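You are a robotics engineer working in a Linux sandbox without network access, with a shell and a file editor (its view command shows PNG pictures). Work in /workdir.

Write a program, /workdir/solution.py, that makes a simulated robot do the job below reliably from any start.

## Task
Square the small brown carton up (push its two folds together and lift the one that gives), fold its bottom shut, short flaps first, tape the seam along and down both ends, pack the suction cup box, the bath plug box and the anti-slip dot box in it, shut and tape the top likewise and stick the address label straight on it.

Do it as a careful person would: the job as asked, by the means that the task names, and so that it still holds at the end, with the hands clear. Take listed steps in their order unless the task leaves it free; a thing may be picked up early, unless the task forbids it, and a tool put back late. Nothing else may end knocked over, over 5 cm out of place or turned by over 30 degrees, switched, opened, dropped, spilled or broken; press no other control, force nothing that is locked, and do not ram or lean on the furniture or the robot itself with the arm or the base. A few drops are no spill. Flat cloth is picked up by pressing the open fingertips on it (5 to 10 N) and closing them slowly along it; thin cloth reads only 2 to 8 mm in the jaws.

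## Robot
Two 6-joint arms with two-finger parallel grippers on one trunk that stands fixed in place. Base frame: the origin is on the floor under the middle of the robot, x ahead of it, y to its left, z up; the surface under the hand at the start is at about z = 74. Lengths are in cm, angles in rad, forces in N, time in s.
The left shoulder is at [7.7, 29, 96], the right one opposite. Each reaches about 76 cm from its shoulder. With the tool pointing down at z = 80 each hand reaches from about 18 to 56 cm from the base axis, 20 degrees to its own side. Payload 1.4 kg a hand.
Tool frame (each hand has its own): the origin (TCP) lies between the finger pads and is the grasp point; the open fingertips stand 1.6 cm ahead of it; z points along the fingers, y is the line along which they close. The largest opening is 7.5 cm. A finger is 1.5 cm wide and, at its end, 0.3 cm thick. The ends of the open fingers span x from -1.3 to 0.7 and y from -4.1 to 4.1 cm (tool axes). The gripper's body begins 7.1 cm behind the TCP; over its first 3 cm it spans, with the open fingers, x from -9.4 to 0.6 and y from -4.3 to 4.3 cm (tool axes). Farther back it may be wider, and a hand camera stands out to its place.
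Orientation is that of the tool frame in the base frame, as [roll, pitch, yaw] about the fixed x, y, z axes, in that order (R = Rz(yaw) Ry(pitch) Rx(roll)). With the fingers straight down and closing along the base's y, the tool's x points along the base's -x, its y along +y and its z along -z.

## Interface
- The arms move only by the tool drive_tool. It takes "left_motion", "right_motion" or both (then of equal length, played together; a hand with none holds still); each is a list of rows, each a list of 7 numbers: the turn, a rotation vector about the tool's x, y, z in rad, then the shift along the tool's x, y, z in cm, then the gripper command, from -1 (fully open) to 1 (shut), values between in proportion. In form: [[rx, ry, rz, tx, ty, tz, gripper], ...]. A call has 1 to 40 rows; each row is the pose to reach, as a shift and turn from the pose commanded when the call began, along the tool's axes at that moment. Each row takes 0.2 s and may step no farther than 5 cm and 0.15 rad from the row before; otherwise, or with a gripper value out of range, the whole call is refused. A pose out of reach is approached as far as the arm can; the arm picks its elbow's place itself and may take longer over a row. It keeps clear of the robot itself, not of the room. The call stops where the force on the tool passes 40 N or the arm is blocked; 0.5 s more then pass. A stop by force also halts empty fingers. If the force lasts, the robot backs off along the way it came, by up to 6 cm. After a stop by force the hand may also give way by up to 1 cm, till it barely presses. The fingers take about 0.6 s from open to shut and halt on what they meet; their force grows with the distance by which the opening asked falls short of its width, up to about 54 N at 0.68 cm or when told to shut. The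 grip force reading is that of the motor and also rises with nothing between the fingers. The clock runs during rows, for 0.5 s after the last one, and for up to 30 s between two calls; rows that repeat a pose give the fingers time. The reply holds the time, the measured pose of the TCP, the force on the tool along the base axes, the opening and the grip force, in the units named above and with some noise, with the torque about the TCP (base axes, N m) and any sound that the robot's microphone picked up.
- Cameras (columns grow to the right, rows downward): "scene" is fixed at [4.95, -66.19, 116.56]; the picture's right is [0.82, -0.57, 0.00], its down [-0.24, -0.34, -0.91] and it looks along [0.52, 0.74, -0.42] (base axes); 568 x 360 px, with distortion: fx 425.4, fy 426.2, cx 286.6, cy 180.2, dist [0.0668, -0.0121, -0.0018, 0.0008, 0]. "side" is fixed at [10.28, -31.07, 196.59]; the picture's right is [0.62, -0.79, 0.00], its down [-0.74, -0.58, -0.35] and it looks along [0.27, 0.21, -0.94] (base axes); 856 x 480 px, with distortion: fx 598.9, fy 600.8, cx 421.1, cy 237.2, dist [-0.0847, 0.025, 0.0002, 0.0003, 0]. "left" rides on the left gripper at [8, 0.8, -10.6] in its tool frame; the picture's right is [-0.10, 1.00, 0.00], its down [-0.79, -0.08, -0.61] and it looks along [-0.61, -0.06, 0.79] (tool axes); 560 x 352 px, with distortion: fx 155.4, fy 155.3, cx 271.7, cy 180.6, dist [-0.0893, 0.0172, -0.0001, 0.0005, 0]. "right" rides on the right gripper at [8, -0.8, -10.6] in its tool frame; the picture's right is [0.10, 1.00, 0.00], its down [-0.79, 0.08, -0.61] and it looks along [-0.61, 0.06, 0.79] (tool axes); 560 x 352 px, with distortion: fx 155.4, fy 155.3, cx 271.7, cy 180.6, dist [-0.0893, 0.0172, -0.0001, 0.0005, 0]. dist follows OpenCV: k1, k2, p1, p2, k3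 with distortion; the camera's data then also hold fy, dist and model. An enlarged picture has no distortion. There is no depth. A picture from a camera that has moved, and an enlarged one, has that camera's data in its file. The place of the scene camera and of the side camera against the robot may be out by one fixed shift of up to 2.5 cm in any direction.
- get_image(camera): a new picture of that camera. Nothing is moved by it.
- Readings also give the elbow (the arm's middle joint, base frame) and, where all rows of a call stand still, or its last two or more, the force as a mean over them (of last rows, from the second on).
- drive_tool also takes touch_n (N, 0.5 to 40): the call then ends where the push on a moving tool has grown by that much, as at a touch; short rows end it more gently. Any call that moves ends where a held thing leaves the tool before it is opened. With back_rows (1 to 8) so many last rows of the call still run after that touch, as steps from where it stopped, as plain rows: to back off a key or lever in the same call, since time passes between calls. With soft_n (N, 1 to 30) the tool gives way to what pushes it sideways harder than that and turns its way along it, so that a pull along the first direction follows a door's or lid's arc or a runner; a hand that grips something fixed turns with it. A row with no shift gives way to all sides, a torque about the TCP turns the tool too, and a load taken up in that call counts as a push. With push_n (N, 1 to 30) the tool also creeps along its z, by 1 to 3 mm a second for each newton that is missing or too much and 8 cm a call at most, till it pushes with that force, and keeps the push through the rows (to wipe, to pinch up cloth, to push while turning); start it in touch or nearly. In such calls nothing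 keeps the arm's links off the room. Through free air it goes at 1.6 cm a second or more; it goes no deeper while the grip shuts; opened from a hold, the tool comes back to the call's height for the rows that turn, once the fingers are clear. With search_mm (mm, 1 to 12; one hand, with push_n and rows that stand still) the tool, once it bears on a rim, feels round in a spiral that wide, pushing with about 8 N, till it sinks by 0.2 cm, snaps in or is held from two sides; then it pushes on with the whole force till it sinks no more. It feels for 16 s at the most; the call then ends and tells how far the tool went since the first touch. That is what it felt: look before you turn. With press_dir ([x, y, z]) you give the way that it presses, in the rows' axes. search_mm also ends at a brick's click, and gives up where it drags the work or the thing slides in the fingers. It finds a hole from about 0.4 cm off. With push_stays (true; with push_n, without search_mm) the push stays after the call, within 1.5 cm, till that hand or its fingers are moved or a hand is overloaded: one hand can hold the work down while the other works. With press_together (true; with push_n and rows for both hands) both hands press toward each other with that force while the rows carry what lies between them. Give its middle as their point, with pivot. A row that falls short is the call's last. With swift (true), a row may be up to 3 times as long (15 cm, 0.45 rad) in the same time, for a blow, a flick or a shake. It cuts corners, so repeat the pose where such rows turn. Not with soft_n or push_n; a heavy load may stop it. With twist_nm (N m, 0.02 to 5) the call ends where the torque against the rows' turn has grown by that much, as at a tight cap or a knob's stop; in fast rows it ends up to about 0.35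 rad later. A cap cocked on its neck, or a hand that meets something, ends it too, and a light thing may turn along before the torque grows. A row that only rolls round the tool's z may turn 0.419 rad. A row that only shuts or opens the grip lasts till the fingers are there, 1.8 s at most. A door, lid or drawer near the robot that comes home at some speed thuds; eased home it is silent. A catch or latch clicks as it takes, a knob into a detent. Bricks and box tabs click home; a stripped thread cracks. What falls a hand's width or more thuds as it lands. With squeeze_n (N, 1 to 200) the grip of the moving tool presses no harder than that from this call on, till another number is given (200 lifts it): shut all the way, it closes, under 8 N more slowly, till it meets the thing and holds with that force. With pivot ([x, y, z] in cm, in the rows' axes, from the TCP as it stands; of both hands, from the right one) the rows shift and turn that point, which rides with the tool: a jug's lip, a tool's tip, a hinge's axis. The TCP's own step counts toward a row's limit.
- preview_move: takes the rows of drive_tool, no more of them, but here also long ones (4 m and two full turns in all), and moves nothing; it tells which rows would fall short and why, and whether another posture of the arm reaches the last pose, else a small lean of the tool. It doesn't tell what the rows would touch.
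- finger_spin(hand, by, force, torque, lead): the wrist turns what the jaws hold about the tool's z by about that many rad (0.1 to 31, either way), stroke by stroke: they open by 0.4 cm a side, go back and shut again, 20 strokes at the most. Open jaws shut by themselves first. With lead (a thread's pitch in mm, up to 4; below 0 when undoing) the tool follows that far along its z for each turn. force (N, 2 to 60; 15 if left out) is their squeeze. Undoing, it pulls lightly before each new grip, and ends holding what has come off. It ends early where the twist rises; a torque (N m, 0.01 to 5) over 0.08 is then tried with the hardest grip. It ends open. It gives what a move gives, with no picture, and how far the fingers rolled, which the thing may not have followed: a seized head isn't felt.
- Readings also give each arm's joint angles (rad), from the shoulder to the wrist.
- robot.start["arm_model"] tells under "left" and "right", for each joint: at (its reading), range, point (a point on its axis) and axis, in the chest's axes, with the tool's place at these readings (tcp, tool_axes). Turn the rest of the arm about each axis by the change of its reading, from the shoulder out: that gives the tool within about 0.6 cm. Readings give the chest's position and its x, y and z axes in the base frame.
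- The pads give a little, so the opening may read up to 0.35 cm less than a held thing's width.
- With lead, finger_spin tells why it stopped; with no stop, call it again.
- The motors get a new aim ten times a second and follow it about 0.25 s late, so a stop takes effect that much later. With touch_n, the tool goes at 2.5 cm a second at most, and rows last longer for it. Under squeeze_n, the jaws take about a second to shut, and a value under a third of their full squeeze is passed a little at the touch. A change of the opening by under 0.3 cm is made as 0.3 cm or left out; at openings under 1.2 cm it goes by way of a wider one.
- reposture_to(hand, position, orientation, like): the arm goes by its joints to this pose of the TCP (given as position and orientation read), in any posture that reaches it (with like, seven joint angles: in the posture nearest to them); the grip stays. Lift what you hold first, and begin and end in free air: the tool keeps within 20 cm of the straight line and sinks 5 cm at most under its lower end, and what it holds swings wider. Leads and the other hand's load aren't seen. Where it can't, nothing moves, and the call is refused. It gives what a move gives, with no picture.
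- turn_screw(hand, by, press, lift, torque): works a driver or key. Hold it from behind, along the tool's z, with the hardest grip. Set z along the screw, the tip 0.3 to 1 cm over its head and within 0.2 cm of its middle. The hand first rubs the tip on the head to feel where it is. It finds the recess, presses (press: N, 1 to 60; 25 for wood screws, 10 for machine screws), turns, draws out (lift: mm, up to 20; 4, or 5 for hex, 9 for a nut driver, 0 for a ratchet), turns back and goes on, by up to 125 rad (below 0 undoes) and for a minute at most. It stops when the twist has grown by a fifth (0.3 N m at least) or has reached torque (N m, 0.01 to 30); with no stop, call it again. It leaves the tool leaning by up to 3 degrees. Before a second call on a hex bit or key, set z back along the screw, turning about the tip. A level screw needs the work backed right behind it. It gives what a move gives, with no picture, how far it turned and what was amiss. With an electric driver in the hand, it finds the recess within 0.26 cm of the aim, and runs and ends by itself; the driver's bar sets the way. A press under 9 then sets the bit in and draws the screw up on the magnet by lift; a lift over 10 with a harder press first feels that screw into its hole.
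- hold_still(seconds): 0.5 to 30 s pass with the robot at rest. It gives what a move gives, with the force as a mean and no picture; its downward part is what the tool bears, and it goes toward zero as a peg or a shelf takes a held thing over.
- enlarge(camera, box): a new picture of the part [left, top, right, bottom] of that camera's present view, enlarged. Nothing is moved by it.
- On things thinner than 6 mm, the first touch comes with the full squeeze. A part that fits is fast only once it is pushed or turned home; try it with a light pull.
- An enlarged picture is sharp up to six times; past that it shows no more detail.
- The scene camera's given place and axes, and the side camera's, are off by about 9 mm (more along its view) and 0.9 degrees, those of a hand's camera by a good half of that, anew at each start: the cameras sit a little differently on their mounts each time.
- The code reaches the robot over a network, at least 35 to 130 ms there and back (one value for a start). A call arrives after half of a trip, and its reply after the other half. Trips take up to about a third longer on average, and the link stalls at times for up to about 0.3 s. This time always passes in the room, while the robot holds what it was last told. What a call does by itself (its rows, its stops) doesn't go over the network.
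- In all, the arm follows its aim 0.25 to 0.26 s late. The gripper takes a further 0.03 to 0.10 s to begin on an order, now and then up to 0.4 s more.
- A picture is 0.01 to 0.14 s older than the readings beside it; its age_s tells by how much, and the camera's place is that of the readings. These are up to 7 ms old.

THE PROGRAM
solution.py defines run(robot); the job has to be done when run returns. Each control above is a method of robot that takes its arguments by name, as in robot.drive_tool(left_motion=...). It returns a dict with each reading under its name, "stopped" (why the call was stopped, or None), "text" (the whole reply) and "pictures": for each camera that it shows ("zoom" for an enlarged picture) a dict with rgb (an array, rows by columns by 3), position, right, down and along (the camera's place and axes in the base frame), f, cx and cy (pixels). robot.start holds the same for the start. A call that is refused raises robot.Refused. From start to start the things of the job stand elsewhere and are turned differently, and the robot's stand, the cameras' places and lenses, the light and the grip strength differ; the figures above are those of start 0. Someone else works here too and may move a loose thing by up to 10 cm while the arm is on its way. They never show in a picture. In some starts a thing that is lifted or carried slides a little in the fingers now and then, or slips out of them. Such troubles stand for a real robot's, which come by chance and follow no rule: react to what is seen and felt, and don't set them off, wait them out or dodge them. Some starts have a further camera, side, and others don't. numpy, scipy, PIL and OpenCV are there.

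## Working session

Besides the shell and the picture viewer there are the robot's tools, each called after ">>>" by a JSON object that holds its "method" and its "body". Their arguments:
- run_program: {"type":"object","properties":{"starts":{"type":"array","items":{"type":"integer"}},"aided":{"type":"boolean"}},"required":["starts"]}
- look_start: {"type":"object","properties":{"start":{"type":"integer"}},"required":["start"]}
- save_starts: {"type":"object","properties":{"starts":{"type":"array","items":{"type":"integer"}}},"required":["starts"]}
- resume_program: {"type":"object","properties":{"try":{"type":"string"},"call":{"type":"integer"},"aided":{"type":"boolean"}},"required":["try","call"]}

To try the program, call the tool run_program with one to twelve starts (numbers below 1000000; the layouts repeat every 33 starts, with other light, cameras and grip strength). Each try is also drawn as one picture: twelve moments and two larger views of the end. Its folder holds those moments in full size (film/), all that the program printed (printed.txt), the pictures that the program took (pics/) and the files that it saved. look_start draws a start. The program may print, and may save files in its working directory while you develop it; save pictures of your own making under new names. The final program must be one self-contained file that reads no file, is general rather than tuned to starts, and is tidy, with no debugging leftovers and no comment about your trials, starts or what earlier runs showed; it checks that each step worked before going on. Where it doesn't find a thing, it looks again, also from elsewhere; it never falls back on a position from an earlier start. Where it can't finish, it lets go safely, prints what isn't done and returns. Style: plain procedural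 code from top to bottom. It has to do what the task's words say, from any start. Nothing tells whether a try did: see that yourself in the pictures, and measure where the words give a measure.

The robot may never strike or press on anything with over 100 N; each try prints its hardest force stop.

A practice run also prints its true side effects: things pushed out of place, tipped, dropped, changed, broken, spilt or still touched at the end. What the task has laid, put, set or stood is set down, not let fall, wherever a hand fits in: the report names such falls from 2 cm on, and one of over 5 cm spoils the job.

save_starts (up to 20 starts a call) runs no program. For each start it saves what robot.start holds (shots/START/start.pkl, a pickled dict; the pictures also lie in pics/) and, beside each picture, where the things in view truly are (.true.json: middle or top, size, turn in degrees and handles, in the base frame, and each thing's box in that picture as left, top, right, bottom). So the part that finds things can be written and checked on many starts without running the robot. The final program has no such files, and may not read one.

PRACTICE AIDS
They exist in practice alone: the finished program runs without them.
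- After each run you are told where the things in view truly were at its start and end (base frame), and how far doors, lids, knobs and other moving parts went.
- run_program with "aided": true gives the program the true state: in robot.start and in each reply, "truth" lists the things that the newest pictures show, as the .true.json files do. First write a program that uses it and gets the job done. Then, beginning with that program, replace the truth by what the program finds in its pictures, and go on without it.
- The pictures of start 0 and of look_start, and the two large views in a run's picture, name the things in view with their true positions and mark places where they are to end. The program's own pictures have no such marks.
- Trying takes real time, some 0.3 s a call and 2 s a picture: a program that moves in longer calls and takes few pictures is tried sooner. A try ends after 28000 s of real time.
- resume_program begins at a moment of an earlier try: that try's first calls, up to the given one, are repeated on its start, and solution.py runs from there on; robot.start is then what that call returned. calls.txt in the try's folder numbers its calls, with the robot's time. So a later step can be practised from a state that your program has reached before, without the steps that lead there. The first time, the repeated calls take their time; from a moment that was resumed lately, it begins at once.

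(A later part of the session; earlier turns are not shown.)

```bash
cd /workdir && cat src/00_base.py src/10_carton.py
```

```text
"""Erect, tape, pack, shut and label a small carton with two arms."""
import math
import re
from itertools import product

import cv2
import numpy as np
from scipy.optimize import least_squares
from scipy.spatial.transform import Rotation

HANDS = ("left", "right")
OPEN, SHUT = -1.0, 1.0
UP = np.array([0.0, 0.0, 1.0])
S = {}  # all that is known about the robot and the room in this run


class Failed(Exception):
    """A step could not be done."""


# ---------------------------------------------------------------- geometry

def vec(*values):
    return np.array(values, float)


def unit(v):
    v = np.asarray(v, float)
    return v / np.linalg.norm(v)


def cross(a, b):
    return np.array([a[1] * b[2] - a[2] * b[1], a[2] * b[0] - a[0] * b[2], a[0] * b[1] - a[1] * b[0]])


def wrap(angle, period=360.0):
    return (angle + period / 2) % period - period / 2


def turn(axis, degrees):
    """Rotation matrix about an axis."""
    return cv2.Rodrigues(unit(axis) * math.radians(degrees))[0]


def rotvec(R):
    return Rotation.from_matrix(R).as_rotvec()


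def frame(R=None, p=(0, 0, 0)):
    T = np.eye(4)
    if R is not None:
        T[:3, :3] = R
    T[:3, 3] = p
    return T


def inv(T):
    return frame(T[:3, :3].T, -T[:3, :3].T @ T[:3, 3])


def at(T, points):
    return np.asarray(points, float) @ T[:3, :3].T + T[:3, 3]


def shifted(T, by):
    return frame(T[:3, :3], T[:3, 3] + by)


def turned(T, point, axis, degrees):
    R = turn(axis, degrees)
    return frame(R @ T[:3, :3], point + R @ (T[:3, 3] - point))


def blend(A, B, t):
    R = A[:3, :3] @ cv2.Rodrigues(rotvec(A[:3, :3].T @ B[:3, :3]) * t)[0]
    return frame(R, A[:3, 3] + t * (B[:3, 3] - A[:3, 3]))


def apart(A, B):
    """Distance in cm and angle in rad between two poses."""
    c = (np.trace(A[:3, :3].T @ B[:3, :3]) - 1) / 2
    return np.linalg.norm(A[:3, 3] - B[:3, 3]), math.acos(min(1.0, max(-1.0, c)))


def tool(point, z, x, local=(0, 0, 0)):
    """Tool pose with the fingers along z, its x axis toward x and the tool's point `local` at `point`."""
    z = unit(z)
    x = unit(np.asarray(x, float) - z * (z @ np.asarray(x, float)))
    R = np.column_stack([x, cross(z, x), z])
    return frame(R, np.asarray(point, float) - R @ np.asarray(local, float))


# ---------------------------------------------------------------- the arms

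ARM_BASE = {"left": vec(6, 30, 96), "right": vec(6, -30, 96)}
UPPER_ARM, FOREARM, WRIST_LINK, TILT_MOTOR = 26.4, 25.23, 7.4, 9.5
WRIST = vec(-4.4, 0, -16.63)
TIP = vec(0, 0, 1.6)
AS_READ = np.zeros(9)
STIFFNESS = vec(76, 76, 80, 12.5, 10.3, 10)  # N m a rad
JOINT_PLAY = np.radians([0.22, 0.7, 0.7, 0.6, 0.5, 0.45])  # by so much a joint trails its command
JOINT_LOW = vec(-2.55, -1.536, 0.035, -1.536, -1.536, -2.059)
JOINT_HIGH = vec(2.55, 2.059, 3.054, 1.536, 1.536, 2.059)


def joints(hand, T, skew=None):
    """Joint readings (heading, shoulder, elbow, pitch, side tilt, roll) for a tool pose, or None.

    An arm's skew is what its joints truly stand at beyond their readings, and the shift of its base."""
    skew = S["skew"][hand] if skew is None else skew
    w = T[:3, :3] @ WRIST + T[:3, 3] - ARM_BASE[hand] - skew[6:]
    heading = math.atan2(w[1], w[0])
    out = vec(math.cos(heading), math.sin(heading), 0)
    side = vec(-out[1], out[0], 0)
    z = T[:3, 2]
    tilt = math.asin(min(1.0, max(-1.0, z @ side)))
    slope = math.atan2(z[2], z @ out)
    r = w @ out - 2.0 - WRIST_LINK * math.cos(slope)
    h = w[2] - WRIST_LINK * math.sin(slope)
    d = math.hypot(r, h)
    c = (d * d - UPPER_ARM ** 2 - FOREARM ** 2) / (2 * UPPER_ARM * FOREARM)
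    if abs(c) > 1:
        return None
    bend = math.acos(c)
    rise = math.atan2(h, r) + math.atan2(FOREARM * math.sin(bend), UPPER_ARM + FOREARM * math.cos(bend))
    shoulder = math.pi / 2 - rise
    elbow = 1.811 - shoulder - (rise - bend)
    pitch = wrap(math.pi / 2 - shoulder - elbow - slope, 2 * math.pi)
    x0 = out * math.sin(slope) - UP * math.cos(slope)
    roll = math.atan2(T[:3, 0] @ cross(z, x0), T[:3, 0] @ x0)
    return vec(heading, shoulder, elbow, pitch, tilt, roll) - skew[:6]


def reached(hand, T):
    q = joints(hand, T)
    if q is None:
        raise Failed("a pose is out of the %s arm's reach" % hand)
    return q


def arm_chain(hand, q, skew=None):
    """Tool pose and the points shoulder, elbow, pitch joint, wrist and end of the tilt motor for joint readings."""
    skew = S["skew"][hand] if skew is None else skew
    q = q + skew[:6]
    out = vec(math.cos(q[0]), math.sin(q[0]), 0)
    side = vec(-out[1], out[0], 0)
    slopes = (math.pi / 2 - q[1], 1.811 - q[1] - q[2], math.pi / 2 - q[1] - q[2] - q[3])
    points = [ARM_BASE[hand] + skew[6:] + 2.0 * out]
    for length, slope in zip((UPPER_ARM, FOREARM, WRIST_LINK), slopes):
        d = out * math.cos(slope) + UP * math.sin(slope)
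        points.append(points[-1] + length * d)
    z = d * math.cos(q[4]) + side * math.sin(q[4])
    x0 = out * math.sin(slope) - UP * math.cos(slope)
    return tool(points[-1], z, x0 * math.cos(q[5]) + cross(z, x0) * math.sin(q[5]), WRIST), points + [points[-1] - TILT_MOTOR * x0]


def slack(hand, T):
    """How far, in rad, the arm stays from its limits at a tool pose; negative when out of reach."""
    q = joints(hand, T)
    if q is None:
        return -1.0
    return float(min((q - JOINT_LOW).min(), (JOINT_HIGH - q).min(), q[2] - 0.45, 2.9 - q[2]))


def bearing(hand, T, force, point=TIP, torque=(0, 0, 0)):
    """The pose to command so that the soft arm stands at T while its `point` pushes with `force` (N)."""
    q, load = joints(hand, T), np.zeros(6)
    if q is None:
        return T
    for i in range(6):
        U = arm_chain(hand, q + 1e-4 * np.eye(6)[i])[0]
        spin = U[:3, :3] @ T[:3, :3].T
        load[i] = (at(U, point) - at(T, point)) @ force / 1e-2 + vec(spin[2, 1], spin[0, 2], spin[1, 0]) @ torque / 1e-4
    return arm_chain(hand, np.clip(q + load / STIFFNESS, JOINT_LOW + 0.01, JOINT_HIGH - 0.01))[0]


def note(reply):
    """Keep the readings of a reply."""
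    for hand in HANDS:
        if hand + "_position" in reply:
            R = Rotation.from_euler("xyz", reply[hand + "_orientation"]).as_matrix()
            S["read"][hand] = frame(R, reply[hand + "_position"])
            q = joints(hand, S["read"][hand], AS_READ)
            S["pose"][hand] = S["read"][hand] if q is None else arm_chain(hand, q)[0]
            S["force"][hand] = np.array(reply[hand + "_ft_force"], float)
            S["gap"][hand] = float(reply[hand + "_finger_gap"])
    return reply


def skew_for(hand, offsets, shift):
    """The skew for joint offsets in degrees; with no further shift the readings hold in the middle of the arm's work."""
    work = tool((38, ARM_BASE[hand][1] * 2 / 3, 80), -UP, (-1, 0, 0))
    skew = np.r_[np.radians(offsets), 0, 0, 0]
    skew[6:] = work[:3, 3] - arm_chain(hand, joints(hand, work, AS_READ), skew)[0][:3, 3] + shift
    return skew


def set_skew(hand, skew):
    for kept in (S["pose"], S["aim"]):
        kept[hand] = arm_chain(hand, reached(hand, kept[hand]), skew)[0]
    S["skew"][hand] = skew


def gap_command(cm):
    return 1.0 - 2.0 * min(max(cm, 0.0), 7.5) / 7.5


def line(A, B, cm=2.5, rad=0.11, least=1):
    """Poses from A (left out) to B in even steps."""
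    d, a = apart(A, B)
    n = max(least, math.ceil(d / cm - 1e-6), math.ceil(a / rad - 1e-6))
    return [blend(A, B, (i + 1) / n) for i in range(n)]


def through(start, poses, cm=2.5, rad=0.11):
    path = []
    for T in poses:
        path += line(path[-1] if path else start, T, cm, rad)
    return path


def ahead_of_friction(hand, path):
    """The poses to command for a path: each joint is led by as much as its friction makes it trail."""
    sent, last = [], joints(hand, S["aim"][hand])
    for T in path:
        q = joints(hand, T)
        if q is not None and last is not None:
            S["lead"][hand] = np.clip(S["lead"][hand] + 4 * (q - last) / JOINT_PLAY, -1, 1)
            T = arm_chain(hand, np.clip(q + S["lead"][hand] * S["play"][hand], JOINT_LOW + 0.005, JOINT_HIGH - 0.005), AS_READ)[0]
        sent.append(T)
        last = q
    return sent


def drive(robot, paths, grips=None, **options):
    """Play lists of tool poses, one a row, given in the base frame for one hand or both."""
    S["grip"].update(grips or {})
    S["views"].clear()
    count = max(len(p) for p in paths.values())
    rows = {hand: [S["sent"][hand]] for hand in paths}
    for poses in zip(*[ahead_of_friction(hand, path + path[-1:] * (count - len(path))) for hand, path in paths.items()]):
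        parts = max(len(line(rows[hand][-1], T, 4.9, 0.148)) for hand, T in zip(paths, poses))
        for hand, T in zip(paths, poses):
            rows[hand] += line(rows[hand][-1], T, 4.9, 0.148, parts)
    first = 1
    while first < len(rows[hand]):
        motions = {}
        for hand in paths:
            steps = [inv(S["sent"][hand]) @ T for T in rows[hand][first:first + 40]]
            motions[hand + "_motion"] = [[float(v) for v in (*rotvec(D[:3, :3]), *D[:3, 3], S["grip"][hand])] for D in steps]
        reply = note(robot.drive_tool(**motions, **options))
        cut_short = reply["stopped"] or "out of reach" in reply["text"]
        for hand in paths:
            S["aim"][hand] = S["pose"][hand].copy() if cut_short else paths[hand][-1]
            S["sent"][hand] = S["read"][hand].copy() if cut_short else rows[hand][:first + 40][-1]
            S["lead"][hand] *= not cut_short
        slipped = re.search(r"row (\d+) \((\w+) hand\): the held thing left", reply["text"])
        if slipped and slipped[2] in S["held"]:
            raise Failed("the %s slipped from the fingers" % S["held"][slipped[2]]["name"])
        if slipped:
            first = min(first + int(slipped[1]), len(rows[hand]) - 1)
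            parts = max(len(line(S["sent"][hand], rows[hand][first], 2.0, 0.1)) for hand in paths)
            rows = {hand: [None] + line(S["sent"][hand], rows[hand][first], 2.0, 0.1, parts) + rows[hand][first + 1:] for hand in paths}
            first = 1
        elif cut_short:
            break
        else:
            first += 40
    return reply


def move(robot, hand, *poses, cm=2.5, rad=0.11, grip=None, **options):
    path = through(S["aim"][hand], poses, cm, rad)
    return drive(robot, {hand: path}, None if grip is None else {hand: grip}, **options)


def move_both(robot, left, right, cm=2.5, rad=0.11, **options):
    """Take both hands through their lists of poses in step."""
    paths = {hand: [S["aim"][hand]] for hand in HANDS}
    for goals in zip(left, right):
        count = max(len(line(paths[hand][-1], T, cm, rad)) for hand, T in zip(HANDS, goals))
        for hand, T in zip(HANDS, goals):
            paths[hand] += line(paths[hand][-1], T, cm, rad, count)
    return drive(robot, {hand: path[1:] for hand, path in paths.items()}, **options)


def settle(robot, hand, T, within=0.2):
    """Bring a hand to a pose nearby, and make up for what its readings say it falls short."""
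    aim = T
    for _ in range(3):
        move(robot, hand, aim, cm=1.5)
        miss = T[:3, 3] - S["pose"][hand][:3, 3]
        if np.abs(miss).max() < within:
            break
        aim = shifted(aim, np.clip(0.7 * miss, -0.5, 0.5))


def set_grip(robot, hand, value, rows=3, **options):
    return drive(robot, {hand: [S["aim"][hand]] * rows}, {hand: value}, **options)


def wait(robot, seconds):
    note(robot.hold_still(seconds=seconds))


def joint_path(hand, A, B, cm=4.0, rad=0.14):
    """Poses from A to B along a straight line in joint space."""
    a, b = reached(hand, A), reached(hand, B)
    n = 1
    while True:
        path = [arm_chain(hand, a + (b - a) * (i + 1) / n)[0] for i in range(n)]
        steps = np.array([apart(P, Q) for P, Q in zip([A] + path, path)])
        worst = max(steps[:, 0].max() / cm, steps[:, 1].max() / rad)
        if worst <= 1:
            return path
        n = max(n + 1, int(n * worst))


def begin(robot):
    S.clear()
    S.update(read={}, pose={}, force={}, gap={}, load={}, held={}, things={}, cameras={}, views={}, grip=dict.fromkeys(HANDS, OPEN), skew=dict.fromkeys(HANDS, AS_READ))
    note(robot.start)
    S.update(aim=dict(S["pose"]), sent=dict(S["read"]), lead={hand: np.zeros(6) for hand in HANDS}, play=dict.fromkeys(HANDS, JOINT_PLAY))
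# ---------------------------------------------------------------- the things on the table
# A thing is a set of coloured blocks (pose, half sizes, colour) that depends on a few numbers, first of all x, y and turn.

TABLE = 74.0


def sin(degrees):
    return math.sin(math.radians(degrees))


def cos(degrees):
    return math.cos(math.radians(degrees))


def yaw_of(v):
    return math.degrees(math.atan2(v[1], v[0]))


def block(T, size, kind=""):
    return T, np.asarray(size, float) / 2, kind


def ring(T, inner, outer, height, kind):
    """A twelve-sided stand-in for a ring."""
    middle = frame(None, ((inner + 0.99 * outer) / 2, 0, 0))
    return [block(T @ frame(turn(UP, a)) @ middle, (0.99 * outer - inner, 0.53 * outer, height), kind) for a in range(0, 360, 30)]


def on_table(numbers, height=0.0):
    return frame(turn(UP, numbers[2]), (numbers[0], numbers[1], TABLE + height))


def add_thing(name, shape, numbers):
    S["things"][name] = dict(shape=shape, numbers=np.array(numbers, float))


def numbers_of(name):
    return S["things"][name]["numbers"]


def parts_of(name, numbers=None):
    return S["things"][name]["shape"](numbers_of(name) if numbers is None else numbers)


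GOODS = {"suction cup box": ("blue", (10, 5.2, 3.6)), "bath plug box": ("yellow", (7.5, 5.5, 3)), "anti-slip dot box": ("green", (13, 4.5, 2.6))}


def goods_shape(name):
    kind, size = GOODS[name]
    return lambda numbers: [block(on_table(numbers, size[2] / 2), size, kind)]


# The carton's frame: origin in the middle of the tube, z toward the end that is worked on next, x toward the long wall
# that is the far one when it stands. Its numbers: x, y, turn, the angle of its corners, those of the upper flaps and its tilt.

LONG, WIDE, HIGH, FLAP, CARD = 22.0, 15.0, 10.1, 7.6, 0.35
FAR, NEAR, LEFT, RIGHT = SIDES = range(4)
STANDING, LYING, UPSIDE_DOWN = 0, -90, -180
PLACE, THETA, FLAPS, LONG_FLAPS, SHORT_FLAPS, TILT = slice(3), 3, slice(4, 8), slice(4, 6), slice(6, 8), 8


def wall(side, theta):
    """Middle of a wall, its direction round the tube, its outward normal, half its length and half its height."""
    across, sign = vec(sin(theta), -cos(theta), 0), 1 if side in (FAR, LEFT) else -1
    if side in (FAR, NEAR):
        normal = vec(sign, 0, 0)
        return sign * across * WIDE / 2 + normal * CARD / 2, vec(0, 1, 0), normal, LONG / 2, HIGH / 2
    normal = sign * vec(cos(theta), sin(theta), 0)
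    return vec(0, sign * LONG / 2, 0) + normal * CARD / 2, across, normal, WIDE / 2, HIGH / 2 - CARD


def flap(side, theta, angle, end=1):
    """Middle of a flap's hinge, the hinge's direction, the flap's direction, its outward normal and half its width."""
    middle, along, normal, half, high = wall(side, theta)
    out = UP * end
    return middle + out * high, along, out * cos(angle) - normal * sin(angle), normal * cos(angle) + out * sin(angle), half - 0.45


def carton_blocks(C, theta, angles=(0, 0, 0, 0), without=None):
    blocks = []
    for side in SIDES:
        middle, along, normal, half, high = wall(side, theta)
        blocks.append(block(C @ frame(np.column_stack([along, normal, cross(along, normal)]), middle), (2 * (half + CARD), CARD, 2 * high), "card"))
        for end, angle in [(-1, S["lower flaps"])] + [(1, angles[side])] * (side != without):
            hinge, along, out, normal, half = flap(side, theta, angle, end)
            blocks.append(block(C @ frame(np.column_stack([along, out, cross(along, out)]), hinge + out * FLAP / 2), (2 * half, FLAP, CARD), "card"))
    return blocks


def carton_corners(theta):
    low = HIGH / 2 + (CARD / 2 if S["lower flaps"] else FLAP)
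    return np.array([(x * (WIDE / 2 * sin(theta) + CARD), y * (LONG / 2 + CARD) - x * WIDE / 2 * cos(theta), z)
                     for x in (-1, 1) for y in (-1, 1) for z in (-low, HIGH / 2 + FLAP)])


def resting(place, tilt, theta, hover=0.0):
    """The carton's frame with its lowest corner on the table."""
    R = turn(UP, place[2]) @ turn((0, 1, 0), tilt)
    return frame(R, (place[0], place[1], TABLE + hover - (carton_corners(theta) @ R[2]).min()))


def bulk(C, theta):
    """One block round the carton."""
    corners = carton_corners(theta)
    return block(C @ frame(None, corners.mean(axis=0)), np.ptp(corners, axis=0))


def carton_shape(numbers):
    return carton_blocks(resting(numbers, numbers[TILT], numbers[THETA]), numbers[THETA], numbers[FLAPS])


def carton():
    """The carton's frame and the angle of its corners."""
    numbers = numbers_of("carton")
    return resting(numbers, numbers[TILT], numbers[THETA]), numbers[THETA]


def carton_but(which, values):
    """The carton's numbers with some of them changed."""
    numbers = numbers_of("carton").copy()
    numbers[which] = values
    return numbers
```

```bash
cd /workdir && cat src/20_clear.py src/38_square.py; cat dev.py; cat exp/all.py
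```

```text
# ---------------------------------------------------------------- keeping clear
# A hand and its arm are a set of balls (x, y, z, radius); the things of the room are blocks (pose, half sizes).

FINGER_BALLS = np.repeat([  # y is counted outward from the pad
    (-0.4, 0.1, 1.35, 0.25), (0.35, 0.1, 1.35, 0.25), (0.2, 0.3, -1.0, 0.4), (-2.0, 0.25, -0.5, 0.4),
    (-3.7, 0.45, -2.6, 0.5), (-0.1, 0.7, -3.3, 0.7), (-5.5, 0.7, -4.0, 0.7), (-8.5, 0.9, -5.3, 0.9),
    (-0.5, 1.1, -5.4, 1.1), (-3.5, 1.1, -5.2, 1.1)], 2, axis=0)
FINGER_SIDES = np.tile((1, -1), len(FINGER_BALLS) // 2)
BODY_BALLS = np.array([(x, y, -8.5, 2.0) for x in (-1.3, -4.4, -7.5) for y in (-2.4, 0, 2.4)]
                      + [(-4.4, 0, z, 3.1) for z in (-11.5, -14, -16.5, -19)]
                      + [(0.5, 0, -11.7, 1.0), (3, 0, -11.7, 1.0), (5.5, 0, -11.7, 1.0), (8.4, 0, -11.4, 2.3)])
LINK_BALLS = np.array([(0, 0, 0.5, 0.5, 0, 3.6), (0, 0, 0.4, 0.2, 0.4, 3.0)]  # shares of the arm's five points, and radius
                      + [(0, 0, 0, 0.6, 0.4, 3.1), (0, 0, 0, 0.3, 0.7, 3.1), (0, 0, -0.2, 0.33, 0.87, 1.6)]
                      + [(0, 1 - t, t, 0, 0, 4.0) for t in np.linspace(0, 1, 7)] + [(t, 1 - t, 0, 0, 0, 4.2) for t in (0.25, 0.45)])
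TIPS, FINGERS = 8, len(FINGER_BALLS)  # so many of a hand's first balls are its fingertips and its fingers
ROBOT_BLOCKS = [(frame(None, (0, 0, 70)), vec(15.5, 42, 20)), (frame(None, (-8, 0, 110)), vec(5, 5, 40)), (frame(None, (-4, 0, 160)), vec(12, 13, 20)),
                (frame(None, (6, 30, 95)), vec(6.5, 5.5, 6.5)), (frame(None, (6, -30, 95)), vec(6.5, 5.5, 6.5))]


def packed(blocks):
    return np.array([b[0][:3, :3] for b in blocks]), np.array([b[0][:3, 3] for b in blocks]), np.array([b[1] for b in blocks])


def room(*left_out):
    """All that a hand must keep clear of, but for the named things; blocks without a colour stand in for a thing of many parts."""
    things = [parts_of(name) for name in S["things"] if name not in left_out]
    return packed(ROBOT_BLOCKS + [part for parts in things for part in [part for part in parts if not part[2]] or parts])


def fixtures(*left_out):
    """The room without the things that can be moved out of the way."""
    return room("carton", *GOODS, *left_out)


def cubes(B):
    """Blocks round those balls that are near the table."""
    return [block(frame(None, ball[:3]), [2 * ball[3]] * 3) for ball in B if ball[2] - ball[3] < TABLE + 5]


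def balls_at(hand, q, gap, load=None):
    T, points = arm_chain(hand, q)
    own = np.vstack([FINGER_BALLS, BODY_BALLS] + ([] if load is None else [load]))
    own[:FINGERS, 1] = (own[:FINGERS, 1] + gap / 2) * FINGER_SIDES
    own[:, :3] = at(T, own[:, :3])
    return np.vstack([own, np.column_stack([LINK_BALLS[:, :5] @ np.array(points), LINK_BALLS[:, 5]])])


def balls(hand, T, gap=0.0, load=None):
    """Balls of a hand, its load and its arm in the base frame."""
    return balls_at(hand, reached(hand, T), gap, load)


def distances(B, blocks):
    """Distance of each ball from the nearest of the packed blocks."""
    R, p, half = blocks
    d = np.abs(R.transpose(0, 2, 1) @ (B[:, :3].T - p[:, :, None])) - half[:, :, None]
    return (np.sqrt((np.maximum(d, 0) ** 2).sum(axis=1)) + np.minimum(d.max(axis=1), 0)).min(axis=0) - B[:, 3]


def between(A, B):
    """Least distance between two sets of balls."""
    return float((np.linalg.norm(A[:, None, :3] - B[None, :, :3], axis=2) - A[:, None, 3] - B[None, :, 3]).min())


def margin(hand, T, far, near=None, gap=0.0, touching=TIPS, load=None):
    """Room to spare at a pose in cm, where 0.1 rad to a joint's limit counts as 1 cm. The first balls may touch `near`."""
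    spare = 10 * slack(hand, T)
    if spare < 0:
        return spare - 2
    B = balls(hand, T, gap, load)
    spare = min(spare, distances(B, far).min())
    return spare if near is None else min(spare, distances(B[touching:], near).min())


def leanings(most, rolls=range(0, 360, 30)):
    """Orientations of a tool that points down, leaning by up to `most` degrees."""
    found = []
    for lean in range(0, most + 1, 15):
        for way in range(0, 360, 30 if lean else 360):
            tilt = turn((cos(way), sin(way), 0), lean)
            found += [tilt @ tool((0, 0, 0), -UP, (cos(roll), sin(roll), 0))[:3, :3] for roll in rolls]
    return found


def tip_at(point, R, local=TIP):
    return frame(R, point - R @ local)


def other(hand):
    return HANDS[1 - HANDS.index(hand)]


def standing(hand):
    """Balls of a hand where it is now."""
    return balls(hand, S["pose"][hand], S["gap"][hand], S["load"].get(hand))


def spare_room(B, blocks, partner):
    """Distance of each ball from the blocks and from the other arm's balls."""
    apart_from = (np.linalg.norm(B[:, None, :3] - partner[None, :, :3], axis=2) - partner[:, 3]).min(axis=1) - B[:, 3] - 1
    return np.minimum(distances(B, blocks), apart_from)


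def free_way(hand, a, b, ends, gap, blocks, wanted=2.5):
    """Whether the straight way between two sets of joint angles keeps clear; less is asked near the tight `ends`."""
    load, partner = S["load"].get(hand), standing(other(hand))
    marks = [(B, spare_room(B, blocks, partner)) for B in (balls_at(hand, q, gap, load) for q in ends)]
    count = int(np.abs((b - a) * vec(50, 50, 40, 25, 20, 12)).sum() / 2.0) + 1
    for i in sorted(range(1, count + 1), key=lambda i: -(i & -i)):
        B = balls_at(hand, a + (b - a) * i / count, gap, load)
        need = np.min([had - 0.3 + 0.12 * np.linalg.norm(B[:, :3] - M[:, :3], axis=1) for M, had in marks], axis=0)
        if (spare_room(B, blocks, partner) < np.minimum(need, wanted)).any():
            return False
    return True


def within_limits(q, spare=0.02):
    return np.clip(q, JOINT_LOW + spare, JOINT_HIGH - spare)


def route(hand, start, goal, gap, blocks):
    """Joint angles on a free way from one pose to another: straight if it can be, else from two random trees."""
    ends = [within_limits(reached(hand, T)) for T in (start, goal)]
    if free_way(hand, *ends, ends, gap, blocks):
        return ends
    dice = np.random.default_rng(0)
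    trees = [[(q, None)] for q in ends]
    low, high = within_limits(vec(-1.6, -0.6, 0.6, -9, -1.3, -9), 0.08), within_limits(vec(1.6, 1.5, 2.7, 9, 1.3, 9), 0.08)
    for step in range(2500):
        tree, facing = trees[step % 2], trees[1 - step % 2]
        aim = dice.uniform(low, high) if step % 3 == 0 else np.clip(tree[dice.integers(len(tree))][0] + dice.normal(0, 0.3, 6), low, high)
        node = min(tree, key=lambda n: np.abs(n[0] - aim).sum())
        q = node[0] + (aim - node[0]) * min(1.0, dice.uniform(0.1, 0.5) / (np.abs(aim - node[0]).max() + 1e-9))
        if not free_way(hand, node[0], q, ends, gap, blocks):
            continue
        tree.append((q, node))
        meeting = min(facing, key=lambda n: np.abs(n[0] - q).sum())
        if free_way(hand, q, meeting[0], ends, gap, blocks):
            halves = [[], []]
            for half, node in zip(halves, (tree[-1], meeting)):
                while node:
                    half.append(node[0])
                    node = node[1]
            way = halves[step % 2][::-1] + halves[1 - step % 2]
            kept = [0]
            while kept[-1] < len(way) - 1:
                i = kept[-1]
                kept.append(next(j for j in range(len(way) - 1, i, -1) if j == i + 1 or free_way(hand, way[i], way[j], ends, gap, blocks)))
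            return [way[i] for i in kept]
    raise Failed("the %s hand finds no free way" % hand)


def withdraw(robot, hand):
    """Take a hand a short way off from what it is near, with its fingers as they are."""
    blocks, partner, gap = room(), standing(other(hand)), S["gap"][hand]
    start = within_limits(reached(hand, S["pose"][hand]))
    steps = np.random.default_rng(0).normal(0, 1, (1000, 6)) * np.linspace(0, 0.3, 1000)[:, None] * vec(0.5, 0.7, 1, 1, 0.6, 0.3)

    def worth(q):
        return min(3.0, spare_room(balls_at(hand, q, gap, S["load"].get(hand)), blocks, partner).min()) - np.abs((q - start) * vec(3, 2, 1.5, 1, 1.5, 1)).sum() / 2

    goal = next((q for q in sorted(within_limits(start + steps), key=worth, reverse=True) if free_way(hand, start, q, [start], gap, blocks)), start)
    drive(robot, {hand: joint_path(hand, S["aim"][hand], arm_chain(hand, goal)[0], 2.0, 0.1)})


def travel(robot, hand, goal, grip=None, left_out=(), cm=4.0, rad=0.14):
    """Take a hand to a pose through free air."""
    gap = S["gap"][hand] if grip is None else max(S["gap"][hand], (1 - grip) * 3.75)
    way = route(hand, S["aim"][hand], goal, gap, room(*left_out))
    poses = [S["aim"][hand]] + [arm_chain(hand, q)[0] for q in way[1:]]
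    path = [T for A, B in zip(poses, poses[1:]) for T in joint_path(hand, A, B, cm, rad)]
    reply = drive(robot, {hand: path}, None if grip is None else {hand: grip})
    if apart(S["pose"][hand], poses[-1])[0] > 3.5:
        raise Failed("the %s hand was stopped on its way" % hand)
    return reply


def park(robot, hand, keep_from):
    """Take a hand out of the way of some balls."""
    side, blocks, load = np.sign(ARM_BASE[hand][1]), room(), S["load"].get(hand)
    poses = [tool((x, side * y, z), -UP, (-1, 0, 0)) for z in (99, 104) for y in (33, 27, 40) for x in (30, 25, 20)]
    poses = [T for T in poses if slack(hand, T) > 0.1]
    travel(robot, hand, max(poses, key=lambda T: min(3.0, distances(balls(hand, T, 7.5, load), blocks).min()) + min(15, between(balls(hand, T, 7.5, load), keep_from)) / 5))


def make_way(robot, hand, *poses):
    """Park the other hand if it stands near where this one is to go."""
    B = np.vstack([balls(hand, T, 7.5, S["load"].get(hand)) for T in poses])
    if between(B, standing(other(hand))) < 9:
        park(robot, other(hand), B)


def travel_both(robot, goals, grips):
    order = sorted(HANDS, key=lambda hand: -between(balls(hand, goals[hand], 7.5), standing(other(hand))))
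    make_way(robot, order[0], goals[order[0]])
    for hand in order:
        travel(robot, hand, goals[hand], grips[hand])
# ---------------------------------------------------------------- squaring up
# The floor frame lies under the middle of the lying carton's lower wall, with y toward the left fold.

WING = vec(-3.8, 0, -2.1)  # a point on the fingers' slanting edge
SLIDE = 14.0  # the left hand goes so far to the right while the right fold is lifted
SLID = 11.0  # and the lower wall so far
GIVE = 0.047  # cm a newton by which the fingertips seem to sink into the folds


def floor_frame(place, theta):
    return on_table(place) @ frame(None, (0, WIDE / 2 * cos(theta), 0))


def on_fold(F, hold, y, z, lean):
    """The shut fingers with their flat side toward a fold."""
    sign, slant = hold
    return F @ tool((-1, y, z), (sin(slant), sin(lean) * cos(slant), -cos(lean) * cos(slant)), (sign, 0, 0), TIP)


def hook(F, hold, theta, off=(0, 0, 0)):
    """The right fingers' slanting edge on the carton's upper right corner."""
    lean, slant = np.interp(theta, (50, 80, 100), (20, 0, -12)), hold[1]
    corner = vec(0, -LONG / 2 - CARD - WIDE * cos(theta), 0.6 + WIDE * sin(theta))
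    return F @ tool(corner + off, (sin(slant), sin(lean) * cos(slant), -cos(lean) * cos(slant)), (0, -1, 0), WING)


def squaring_poses(work, hand, F, hold):
    """The poses that bound what a hand does in one of the works of squaring up."""
    push = F[:3, 1] * (25 if work == "lift" else 6)
    if hand == "left" and work == "bend":
        return [on_fold(F, hold, y, z, -50) for y, z in ((11.4, 0), (20, 4), (28, 6))]
    if hand == "left":
        return [on_fold(F, hold, 13, 5, -35), bearing(hand, on_fold(F, hold, 11, 0, -35), -push)] + [on_fold(F, hold, 11 - SLIDE, 0, -48)] * (work == "lift")
    if work == "bend":
        return [hook(F, hold, 45, (0, -3, 0)), hook(F, hold, 70, (0, -1.5, 1)), hook(F, hold, 100), hook(F, hold, 140)]
    return [on_fold(F, hold, -28, 5, 0), bearing(hand, on_fold(F, hold, -26, 0, 0), push)] + [on_fold(F, hold, -23, 14, 0), on_fold(F, hold, -37, 9, 0)] * (work == "lift")


def plan_squaring(work, F, like=None):
    """The room to spare for a work and the best hold of each hand; these are turned the same way round as those of `like`."""
    far, found = fixtures("table"), {}
    for hand in HANDS:
        liked, best = 17 * (work == "bend" and hand == "right"), (-99.0,)
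        for hold in sorted(product((like[hand][0],) if like else (-1, 1), range(-30, 41, 5)), key=lambda hold: abs(hold[1] - liked)):
            if 1.5 - abs(hold[1] - liked) / 50 > best[0]:
                spare = min(1.5, *[margin(hand, T, far) for T in squaring_poses(work, hand, F, hold)])
                best = max(best, (spare - abs(hold[1] - liked) / 50, spare, hold))
        found[hand] = best
    return min(spare for _, spare, _ in found.values()), {hand: hold for hand, (_, _, hold) in found.items()}


def squaring_place():
    """The nearest place where the flat carton can well be squared and stood up."""
    here, others, next_places, best = numbers_of("carton")[PLACE], fixtures("table"), work_places([closing_room]), (-99.0,)
    for off in sorted(product(range(-15, 10, 3), range(-12, 28, 3), range(-30, 31, 10)), key=lambda off: np.linalg.norm(off / vec(1, 1, 3))):
        place, cost = here + off, np.linalg.norm(off / vec(1, 1, 3)) / 25
        F = floor_frame(place, 2)
        square = vec(*at(F, (0, -SLID, 0))[:2], place[2])
        tests = (lambda: min(over_table(at(F, ((0, 13, 0), (0, -28, 0)))).min() - 6, over_table(place) - 9) / 2,
                 lambda: carton_clearance(resting(place, LYING, 2), 2, others) + 0.5 * (1 + (not any(off))), lambda: plan_squaring("lift", F)[0],
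                 lambda: plan_squaring("bend", on_table(square))[0], lambda: pinch_room(resting(square, LYING, 90), next_places) - 0.4)
        spare = 1.2
        for test in tests:
            if spare - cost > best[0]:
                spare = min(spare, test())
        if spare - cost > best[0]:
            best = spare - cost, place
            S["dev"] = spare  #DEV
    log("! squaring place", here.round(), best[1].round(), float(S["dev"]))  #DEV
    return best[1]


def lift_fold(robot):
    """Take the flat carton between its folds to where there is room, push them together and lift the right one as it gives."""
    place, here = squaring_place(), numbers_of("carton")[PLACE]
    start, F = floor_frame(here, 2), floor_frame(place, 2)
    holds = plan_squaring("lift", F)[1]
    spare, first = plan_squaring("touch", start, holds)
    log("! lifting", float(spare), first, holds)  #DEV
    if spare < -0.5:
        raise Failed("the carton's folds are out of reach")
    clear_away(robot, [bulk(resting(here + (place - here) * t, LYING, 2), 2) for t in (0.5, 1) if np.any(place != here)]
               + [cube for t in (0, 0.25, 0.5, 0.75, 1) for cube in cubes(balls("left", on_fold(blend(start, F, t), np.add(first["left"], t * np.subtract(holds["left"], first["left"])), 13, 0, -35)))])
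    travel_both(robot, {"left": on_fold(start, first["left"], 13, 5, -35), "right": on_fold(start, first["right"], -28, 5, 0)}, dict.fromkeys(HANDS, SHUT))
< truncated lines 282-330 >
...ight", *[bearing("right", hook(F, right, a), force, WING) for a, force in zip(angles, forces)], cm=0.9)
        carton_state(robot, "hook %d" % angles[-1])  #DEV

    travel(robot, "left", on_fold(F, left, 13, 1, -50), SHUT)
    travel(robot, "right", hook(F, right, theta, (0, -3, 2)), SHUT)
    stop = bearing("left", on_fold(F, left, 11.4, 0, -50), -F[:3, 1] - UP * 3)
    move_both(robot, [on_fold(F, left, 12.5, 0, -50), stop], [hook(F, right, theta, (0, -3, 0)), hook(F, right, theta)], cm=1)
    push(*np.linspace(theta, 102, 10))
    move(robot, "left", on_fold(F, left, 20, 4, -50), on_fold(F, left, 28, 6, -50))
    push(*range(106, 143, 4))
    wait(robot, 2)
    move(robot, "right", *[hook(F, right, a, vec(0, -1.5, 1) * min(1, (140 - a) / 60)) for a in range(140, 69, -5)], cm=0.9)
    numbers_of("carton")[[0, 1, THETA]] = *F[:2, 3], 86
    look(robot, "carton", [carton_but(THETA, 60)])


def square_up(robot):
    look(robot, "carton")
    if carton()[1] < 30:
        lift_fold(robot)
    for _ in range(2):
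        if 30 <= carton()[1] < 80:
            bend_over(robot)
    if abs(carton()[1] - 90) > 16:
        raise Failed("the carton does not stay square")

# ======== DEV HARNESS ========
import pickle, os, time, sys, traceback
np.set_printoptions(precision=2, suppress=True, linewidth=200)
_LOG = []
DRY = os.environ.get('DRY')
_REC = []
def log(*a):
    _LOG.append(" ".join(("%.2f" % x) if isinstance(x, float) else str(x) for x in a))
class Dev:
    def __init__(self, robot, n=0):
        self.r = robot; self.n = n; self.start = robot.start; self.Refused = robot.Refused
        self.truth = {t["name"].replace("small brown carton ", ""): t for t in robot.start.get("truth", [])}
        self.t = robot.start.get("time", 0)
    def __getattr__(self, name):
        f = getattr(self.r, name)
        def call(**kw):
            self.n += 1
            r = f(**kw)
            if "truth" in r:
                self.truth = {t["name"].replace("small brown carton ", ""): t for t in r["truth"]}
            self.t = r.get("time", self.t)
            _REC.append((self.n, name, {k: v for k, v in kw.items() if "motion" not in k}, {k: v for k, v in r.items() if k != "pictures"}, {h: S["aim"][h].copy() for h in S.get("aim", {})}))
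            extra = [l for l in r["text"].split("\n") if l.split(":")[0] not in ("time", "chest position", "chest axes") and not l.startswith(("left_", "right_")) and "joints allow" not in l and "stops so far" not in l]
            if name not in ("enlarge", "get_image", "preview_move") and extra:
                log("   #%d" % self.n, name, " | ".join(extra)[:260])
            return r
        return call
def state(robot, tag="", hands=HANDS):
    out = "#%d t%.0f %s" % (robot.n, robot.t, tag)
    for h in hands:
        P, A = S["pose"][h], S["aim"][h]
        out += " %s p%s e%s a%.1f F%s g%.1f" % (h[0].upper(), P[:3, 3].round(1), (P[:3, 3] - A[:3, 3]).round(1), math.degrees(apart(P, A)[1]), S["force"][h].round(0).astype(int), S["gap"][h])
    log(out)
def angles(robot):
    T = robot.truth
    g = lambda k: "%4.0f" % T[k]["now"] if k in T else "   ?"
    ins = T.get("inside", {})
    log("     wall", g("left wall"), g("right wall"), "| bot LRFB", *[g(s + " bottom flap") for s in ("left", "right", "front", "back")], "| top", *[g(s + " top flap") for s in ("left", "right", "front", "back")], "| in", ins.get("top"), ins.get("yaw"))
def dev_project(cam, P):
    d = np.atleast_2d(P) - cam["position"]
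    z = d @ cam["along"]
    return np.c_[cam["f"] * (d @ cam["right"]) / z + cam["cx"], cam["f"] * (d @ cam["down"]) / z + cam["cy"]], z
def snap(robot, tag, centre=None, size=22, cams=("scene",)):
    for c in cams:
        if c in HANDS:
            pic = robot.get_image(camera=c)["pictures"][c]
        else:
            cam = S["dev_cams"].get(c)
            if cam is None: continue
            uv, z = dev_project(cam, centre if centre is not None else S["dev_centre"])
            r = cam["f"] * size / z[0]
            H, W = cam["shape"][:2]
            box = [max(0, uv[0, 0] - r), max(0, uv[0, 1] - r * .62), min(W, uv[0, 0] + r), min(H, uv[0, 1] + r * .62)]
            try:
                pic = robot.enlarge(camera=c, box=[int(b) for b in box])["pictures"]["zoom"]
            except robot.Refused as e:
                log("snap refused", e); continue
        cv2.imwrite("s%03d_%s_%s.jpg" % (robot.n, tag, c), pic["rgb"][:, :, ::-1], [cv2.IMWRITE_JPEG_QUALITY, 92])
def checkpoint(robot, tag):
    keep = plain_state()
    pickle.dump((robot.n, keep), open("ck_%s.pkl" % tag, "wb"))
    _LOG[-1] += " ck %s call %d" % (tag, robot.n)
def run(robot):
    t0 = time.time()
    if RESUME:
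        n, old = pickle.loads(RESUME)
        restore_state(old)
        robot = Dev(robot, n)
        if not robot.truth:
            robot.preview_move(left_motion=[[0, 0, 0, 0, 0, 0, S["grip"]["left"]]])
    else:
        begin(robot)
        S["dev_cams"] = {c: dict({k: v for k, v in p.items() if k != "rgb"}, shape=p["rgb"].shape) for c, p in robot.start["pictures"].items()}
        robot = Dev(robot)
    try:
        experiment(robot)
    except Exception:
        log(traceback.format_exc()[-900:])
    log("real time %.0f s, calls %d, sim %.0f s" % (time.time() - t0, robot.n, robot.t))
    open("log.txt", "w").write("\n".join(_LOG) + "\n")
    pickle.dump(_REC, open("rec.pkl", "wb"))
def true_flat(robot):
    ins = robot.truth["inside"]
    R = turn(UP, ins["yaw"] + 90)
    p = vec(*ins["top"][:2], 74) + R[:, 0] * 4.5
    return frame(R, p)
def hzoom(robot, tag, hand, centre, size):
    pic = robot.get_image(camera=hand)["pictures"][hand]
    cam = {k: np.array(v) for k, v in pic.items() if k != "rgb"}
    uv, z = dev_project(cam, centre)
    r = cam["f"] * size / z[0]
    H, W = pic["rgb"].shape[:2]
    box = [max(0, uv[0, 0] - r), max(0, uv[0, 1] - r * .62), min(W, uv[0, 0] + r), min(H, uv[0, 1] + r * .62)]
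    pic = robot.enlarge(camera=hand, box=[int(b) for b in box])["pictures"]["zoom"]
    cv2.imwrite("s%03d_%s_%s.jpg" % (robot.n, tag, hand), pic["rgb"][:, :, ::-1], [cv2.IMWRITE_JPEG_QUALITY, 92])
def tr(robot, *names):
    for k, t in robot.truth.items():
        if any(n in k for n in names): log("     ", *[b for a, b in t.items() if a not in ("box", "size")], *(("in carton", at(inv(C), t["centre"]).round(1)) if k in GOODS and (C := true_carton(robot)[0]) is not None else ()))
def true_carton(robot):
    """true carton in the frame of the first half (z to the true bottom, x to the true back), or of the second"""
    T = robot.truth
    th = T["left wall"]["now"] if "left wall" in T else T["right wall"]["now"] if "right wall" in T else 180 - T["back wall"]["now"] if "back wall" in T else S.get("dev_theta", 90)
    S["dev_theta"] = th
    a, b, flaps = [], [], {}
    for s, name in enumerate(("back", "front", "left", "right")):
        if name + " wall" in T: a.append(wall(s, th)[0]); b.append(T[name + " wall"]["centre"])
        for e, end in ((1, "bottom"), (-1, "top")):
            t = T.get("%s %s flap" % (name, end))
            if t:
                flaps[s, e] = t["now"]; h, _, d, _, _ = flap(s, th, t["now"], e)
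                a += [h, h + d * 3.8]; b += [t["pivot"], t["centre"]]
    a, b = np.array(a), np.array(b)
    if len(a) < 4: log("true_carton: too few parts"); return None, th, flaps
    R = Rotation.align_vectors(b - b.mean(0), a - a.mean(0))[0].as_matrix()
    C = frame(R, b.mean(0) - R @ a.mean(0))
    if S.get("lower flaps"):
        return C @ frame(turn((0, 1, 0), 180)), 180 - th, {((1, 0, 2, 3)[s], -e): v for (s, e), v in flaps.items()}
    return C, th, flaps
def carton_state(robot, tag=""):
    if not robot.truth: return None, 90, {}
    C, th, fl = true_carton(robot)
    g = lambda e: " ".join("%3.0f" % fl[s, e] if (s, e) in fl else "  ?" for s in SIDES)
    low = max([abs(v - S.get("lower flaps", 0)) for (s, e), v in fl.items() if e < 0] + [0])
    log("  %s wall %.0f | %s |%s" % (tag, th, g(1), " LOW " + g(-1) if low > 6 else ""), *(() if C is None else (C[:3, 3].round(1), "yaw %.0f tip %.0f" % (yaw_of(C[:3, 1]) - 90, math.degrees(math.acos(C[2, 2]))))))
    return C, th, fl
def jmove(robot, hand, *poses, **kw):
    path, A = [], S["aim"][hand]
    for T in poses:
        if slack(hand, T) < 0: log("SLACK", hand, slack(hand, T), joints(hand, T))
        path += joint_path(hand, A, T); A = T
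    return drive(robot, {hand: path}, **kw)
def both(robot, L, R, cm=2.5, rad=0.11, **kw):
    pl, pr = [S["aim"]["left"]], [S["aim"]["right"]]
    for A, B in zip(L, R):
        n = max(len(line(pl[-1], A, cm, rad)), len(line(pr[-1], B, cm, rad)))
        pl += line(pl[-1], A, cm, rad, n); pr += line(pr[-1], B, cm, rad, n)
    return drive(robot, {"left": pl[1:], "right": pr[1:]}, **kw)
class Fixed:
    def __init__(self, *blocks): self.blocks = list(blocks)
    def __call__(self, numbers): return self.blocks
def room0():
    S["things"] = {}; S.pop("room", None)
    for name, numbers in (("suction cup box", (30.2, 14.2, -61)), ("bath plug box", (47.3, 17.1, 116)), ("anti-slip dot box", (32.8, 26.1, 164))):
        add_thing(name, goods_shape(name), numbers)
    for name, b in {"table": block(frame(None, (50, 0, 64)), (200, 200, 20)), "feeder": block(frame(turn(UP, -78), (64.1, 15, 77.7)), (12, 11.8, 7.5)), "wall": block(frame(None, (30, 59, 100)), (200, 20, 200)),
        "leaflet": block(frame(turn(UP, 3) @ turn((0, 1, 0), 27), (66.5, -14, 87)), (1, 42, 30))}.items():
        add_thing(name, Fixed(b), ())
    S.setdefault("load", {})
def true_numbers(robot, tag=""):
    C, th, fl = carton_state(robot, tag)
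    if C is None: return None
    old = numbers_of("carton"); R = C[:3, :3] @ turn((0, 1, 0), old[8]).T
    if R[2, 2] < 0.95: log("!! posture is off", R[2, 2]); return None
    return vec(C[0, 3], C[1, 3], yaw_of(R[:, 0]), th, *[fl.get((s, 1), old[4 + s]) for s in SIDES], old[8])
def see_carton(robot, tag=""):
    n = true_numbers(robot, tag)
    if n is not None and not (DRY and "carton" in S["things"]):
        if "carton" in S["things"]: _LOG[-1] += " off %s" % (numbers_of("carton") - n)[:3].round(1)
        add_thing("carton", carton_shape, n)
def skew0():
    set_skew("left", skew_for("left", [0.4, 0.6, -0.6, -4.0, -1.3, 1.3], vec(0, -0.4, -0.1)))
    set_skew("right", skew_for("right", [0.1, 0, 1.0, -0.2, -0.8, -0.5], vec(0, -0.3, -0.2)))
def gun_state(robot, key):
    B = S["B"]; G = inv(B) @ S["pose"]["right"] @ inv(S["held"]["right"]["grip"])
    t = robot.truth.get("blue tape gun", {}); c = at(B @ G, (-3.6, -0.75, 2.9)); i = robot.truth.get("inside", {})
    log("#%d" % robot.n, "roll", np.round(key, 1), "->", at(G, ROLLER).round(1), "%.0f" % math.degrees(math.atan2(G[0, 0], -G[2, 0])), *(("gun", (B[:3, :3].T @ (vec(*t["centre"]) - c)).round(1)) if t else ()), *(("box", at(inv(B), i["top"])[:2].round(1)) if i else ()))
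def boxes_state(robot):
    C = true_carton(robot)[0] if robot.truth else None
    if C is not None: log("  boxes", *["%s %s %.0f" % (k[:4], at(inv(C), t["centre"]).round(1), wrap(t["yaw"] - yaw_of(C[:3, 1]), 180)) for k, t in robot.truth.items() if k in GOODS and k not in S["things"]])


def true_look(robot, *names):
    if "carton" in names: see_carton(robot)
    for k in names:
        if k in GOODS and k in robot.truth and not DRY: t = robot.truth[k]; log("      believed - true", numbers_of(k) - (*t["centre"][:2], t["yaw"])); numbers_of(k)[:] = *t["centre"][:2], t["yaw"]
def look_from(robot, hand, target, side, dist=22):
    best = None
    for R in leanings(75, range(0, 360, 20)):
        v = R @ vec(-0.61, 0, 0.79)
        for d in (dist, dist + 6):
            T = frame(R, target + unit(side) * d - R @ vec(8, 0, -10.6)); w = -v @ unit(side)
            if w > 0.85 and (best is None or w > best[0]) and margin(hand, T, room(), None, 7.5) > 2 and between(balls(hand, T), standing(other(hand))) > 3: best = w, T
    travel(robot, hand, best[1])
def begin_step(robot, title):
    S["step"] = [s[0] for s in steps()].index(title)
    if "carton" in S["things"]: S["dev_centre"] = carton()[0][:3, 3]
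    log("! ====", S["step"], title, "t%.0f" % robot.t)
    if not DRY: checkpoint(robot, "s%d" % S["step"])
def true_place(robot, name):
    T = robot.truth
    if name == "carton": return true_numbers(robot)
    if name in GOODS and name in T: return vec(*T[name]["centre"][:2], T[name]["yaw"])
    if name == "gun" and "blue tape gun" in T: t = T["blue tape gun"]; return vec(*at(on_table((*t["centre"][:2], t["yaw"])), (3.6, .75, 0))[:2], t["yaw"])
    if name == "feeder" and "address label" in T: t = T["address label"]; return vec(*t["centre"][:2], t["yaw"] + 90)
def plain_state():
    strip = lambda k, t: dict(t, shape=None if k in GOODS or k == "in hand" else t["shape"].__name__)
    return dict(S, views={}, things={k: strip(k, t) for k, t in S["things"].items()}, held={h: strip(t["name"], t) for h, t in S["held"].items()})
def restore_state(old):
    S.clear(); S.update(old)
    for k, t in list(S["things"].items()) + [(t["name"], t) for t in S["held"].values()]:
        t["shape"] = goods_shape(k) if k in GOODS else globals().get(t["shape"])
_PICS = []
def keep_look(robot, name, views, before=None, found=()):
    for k in ([name] if name != "survey" else ("carton", "gun", "feeder", *GOODS)):
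        t = S["things"][k]; n = len(_LOG); true = true_place(robot, k) if robot.truth else None
        if k == "carton" and true is not None: del _LOG[n:]
        d = None if true is None else t["numbers"] - true
        if d is not None: d[2] = wrap(d[2], 180)
        moved = isinstance(before, dict) and np.abs((t["numbers"] - before["numbers"])[:8] / vec(1, 1, 4, 4, 8, 8, 8, 8)[:len(t["numbers"])]).max() > 1
        if moved or not isinstance(before, dict) or not well_seen(k) or len(found) > 1 or (d is not None and np.abs(d[:8] / vec(.8, .8, 3, 4, 10, 10, 16, 16)[:len(d)]).max() > 1):
            log("#%d see" % robot.n, k[:7], t["numbers"][:2].round(1), t["numbers"][2:].round(1 if k == "in hand" else 0), *(() if d is None else ("err", d[:2].round(1), d[2:8].round().astype(int))), "s%.0f n%d d%.2f" % (100 * t["share"], t["count"], t["doubt"][:2].max()), *([[int(100 * quality(f)) for f in found]] * (len(found) > 1)))
    if not DRY:
        pickle.dump((name, plain_state(), before if isinstance(before, (str, type(None))) else before["numbers"], [v["dev"] for v in views], robot.truth), open("look_%03d_%s.pkl" % (robot.n, name[:4]), "wb"))


_make_view = make_view
def make_view(camera, picture):
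    return dict(_make_view(camera, picture), dev=(camera, dict(picture, rgb=cv2.imencode(".jpg", picture["rgb"], [1, 97, cv2.IMWRITE_JPEG_SAMPLING_FACTOR, cv2.IMWRITE_JPEG_SAMPLING_FACTOR_444])[1]), {k: dict(S[k]) for k in ("read", "pose", "gap", "load", "skew")}))
def experiment(robot):
    left = carry_out(robot, steps()[S.get("step", 0):])
    log("LEFT", [s[0] for s in left][:1])
```

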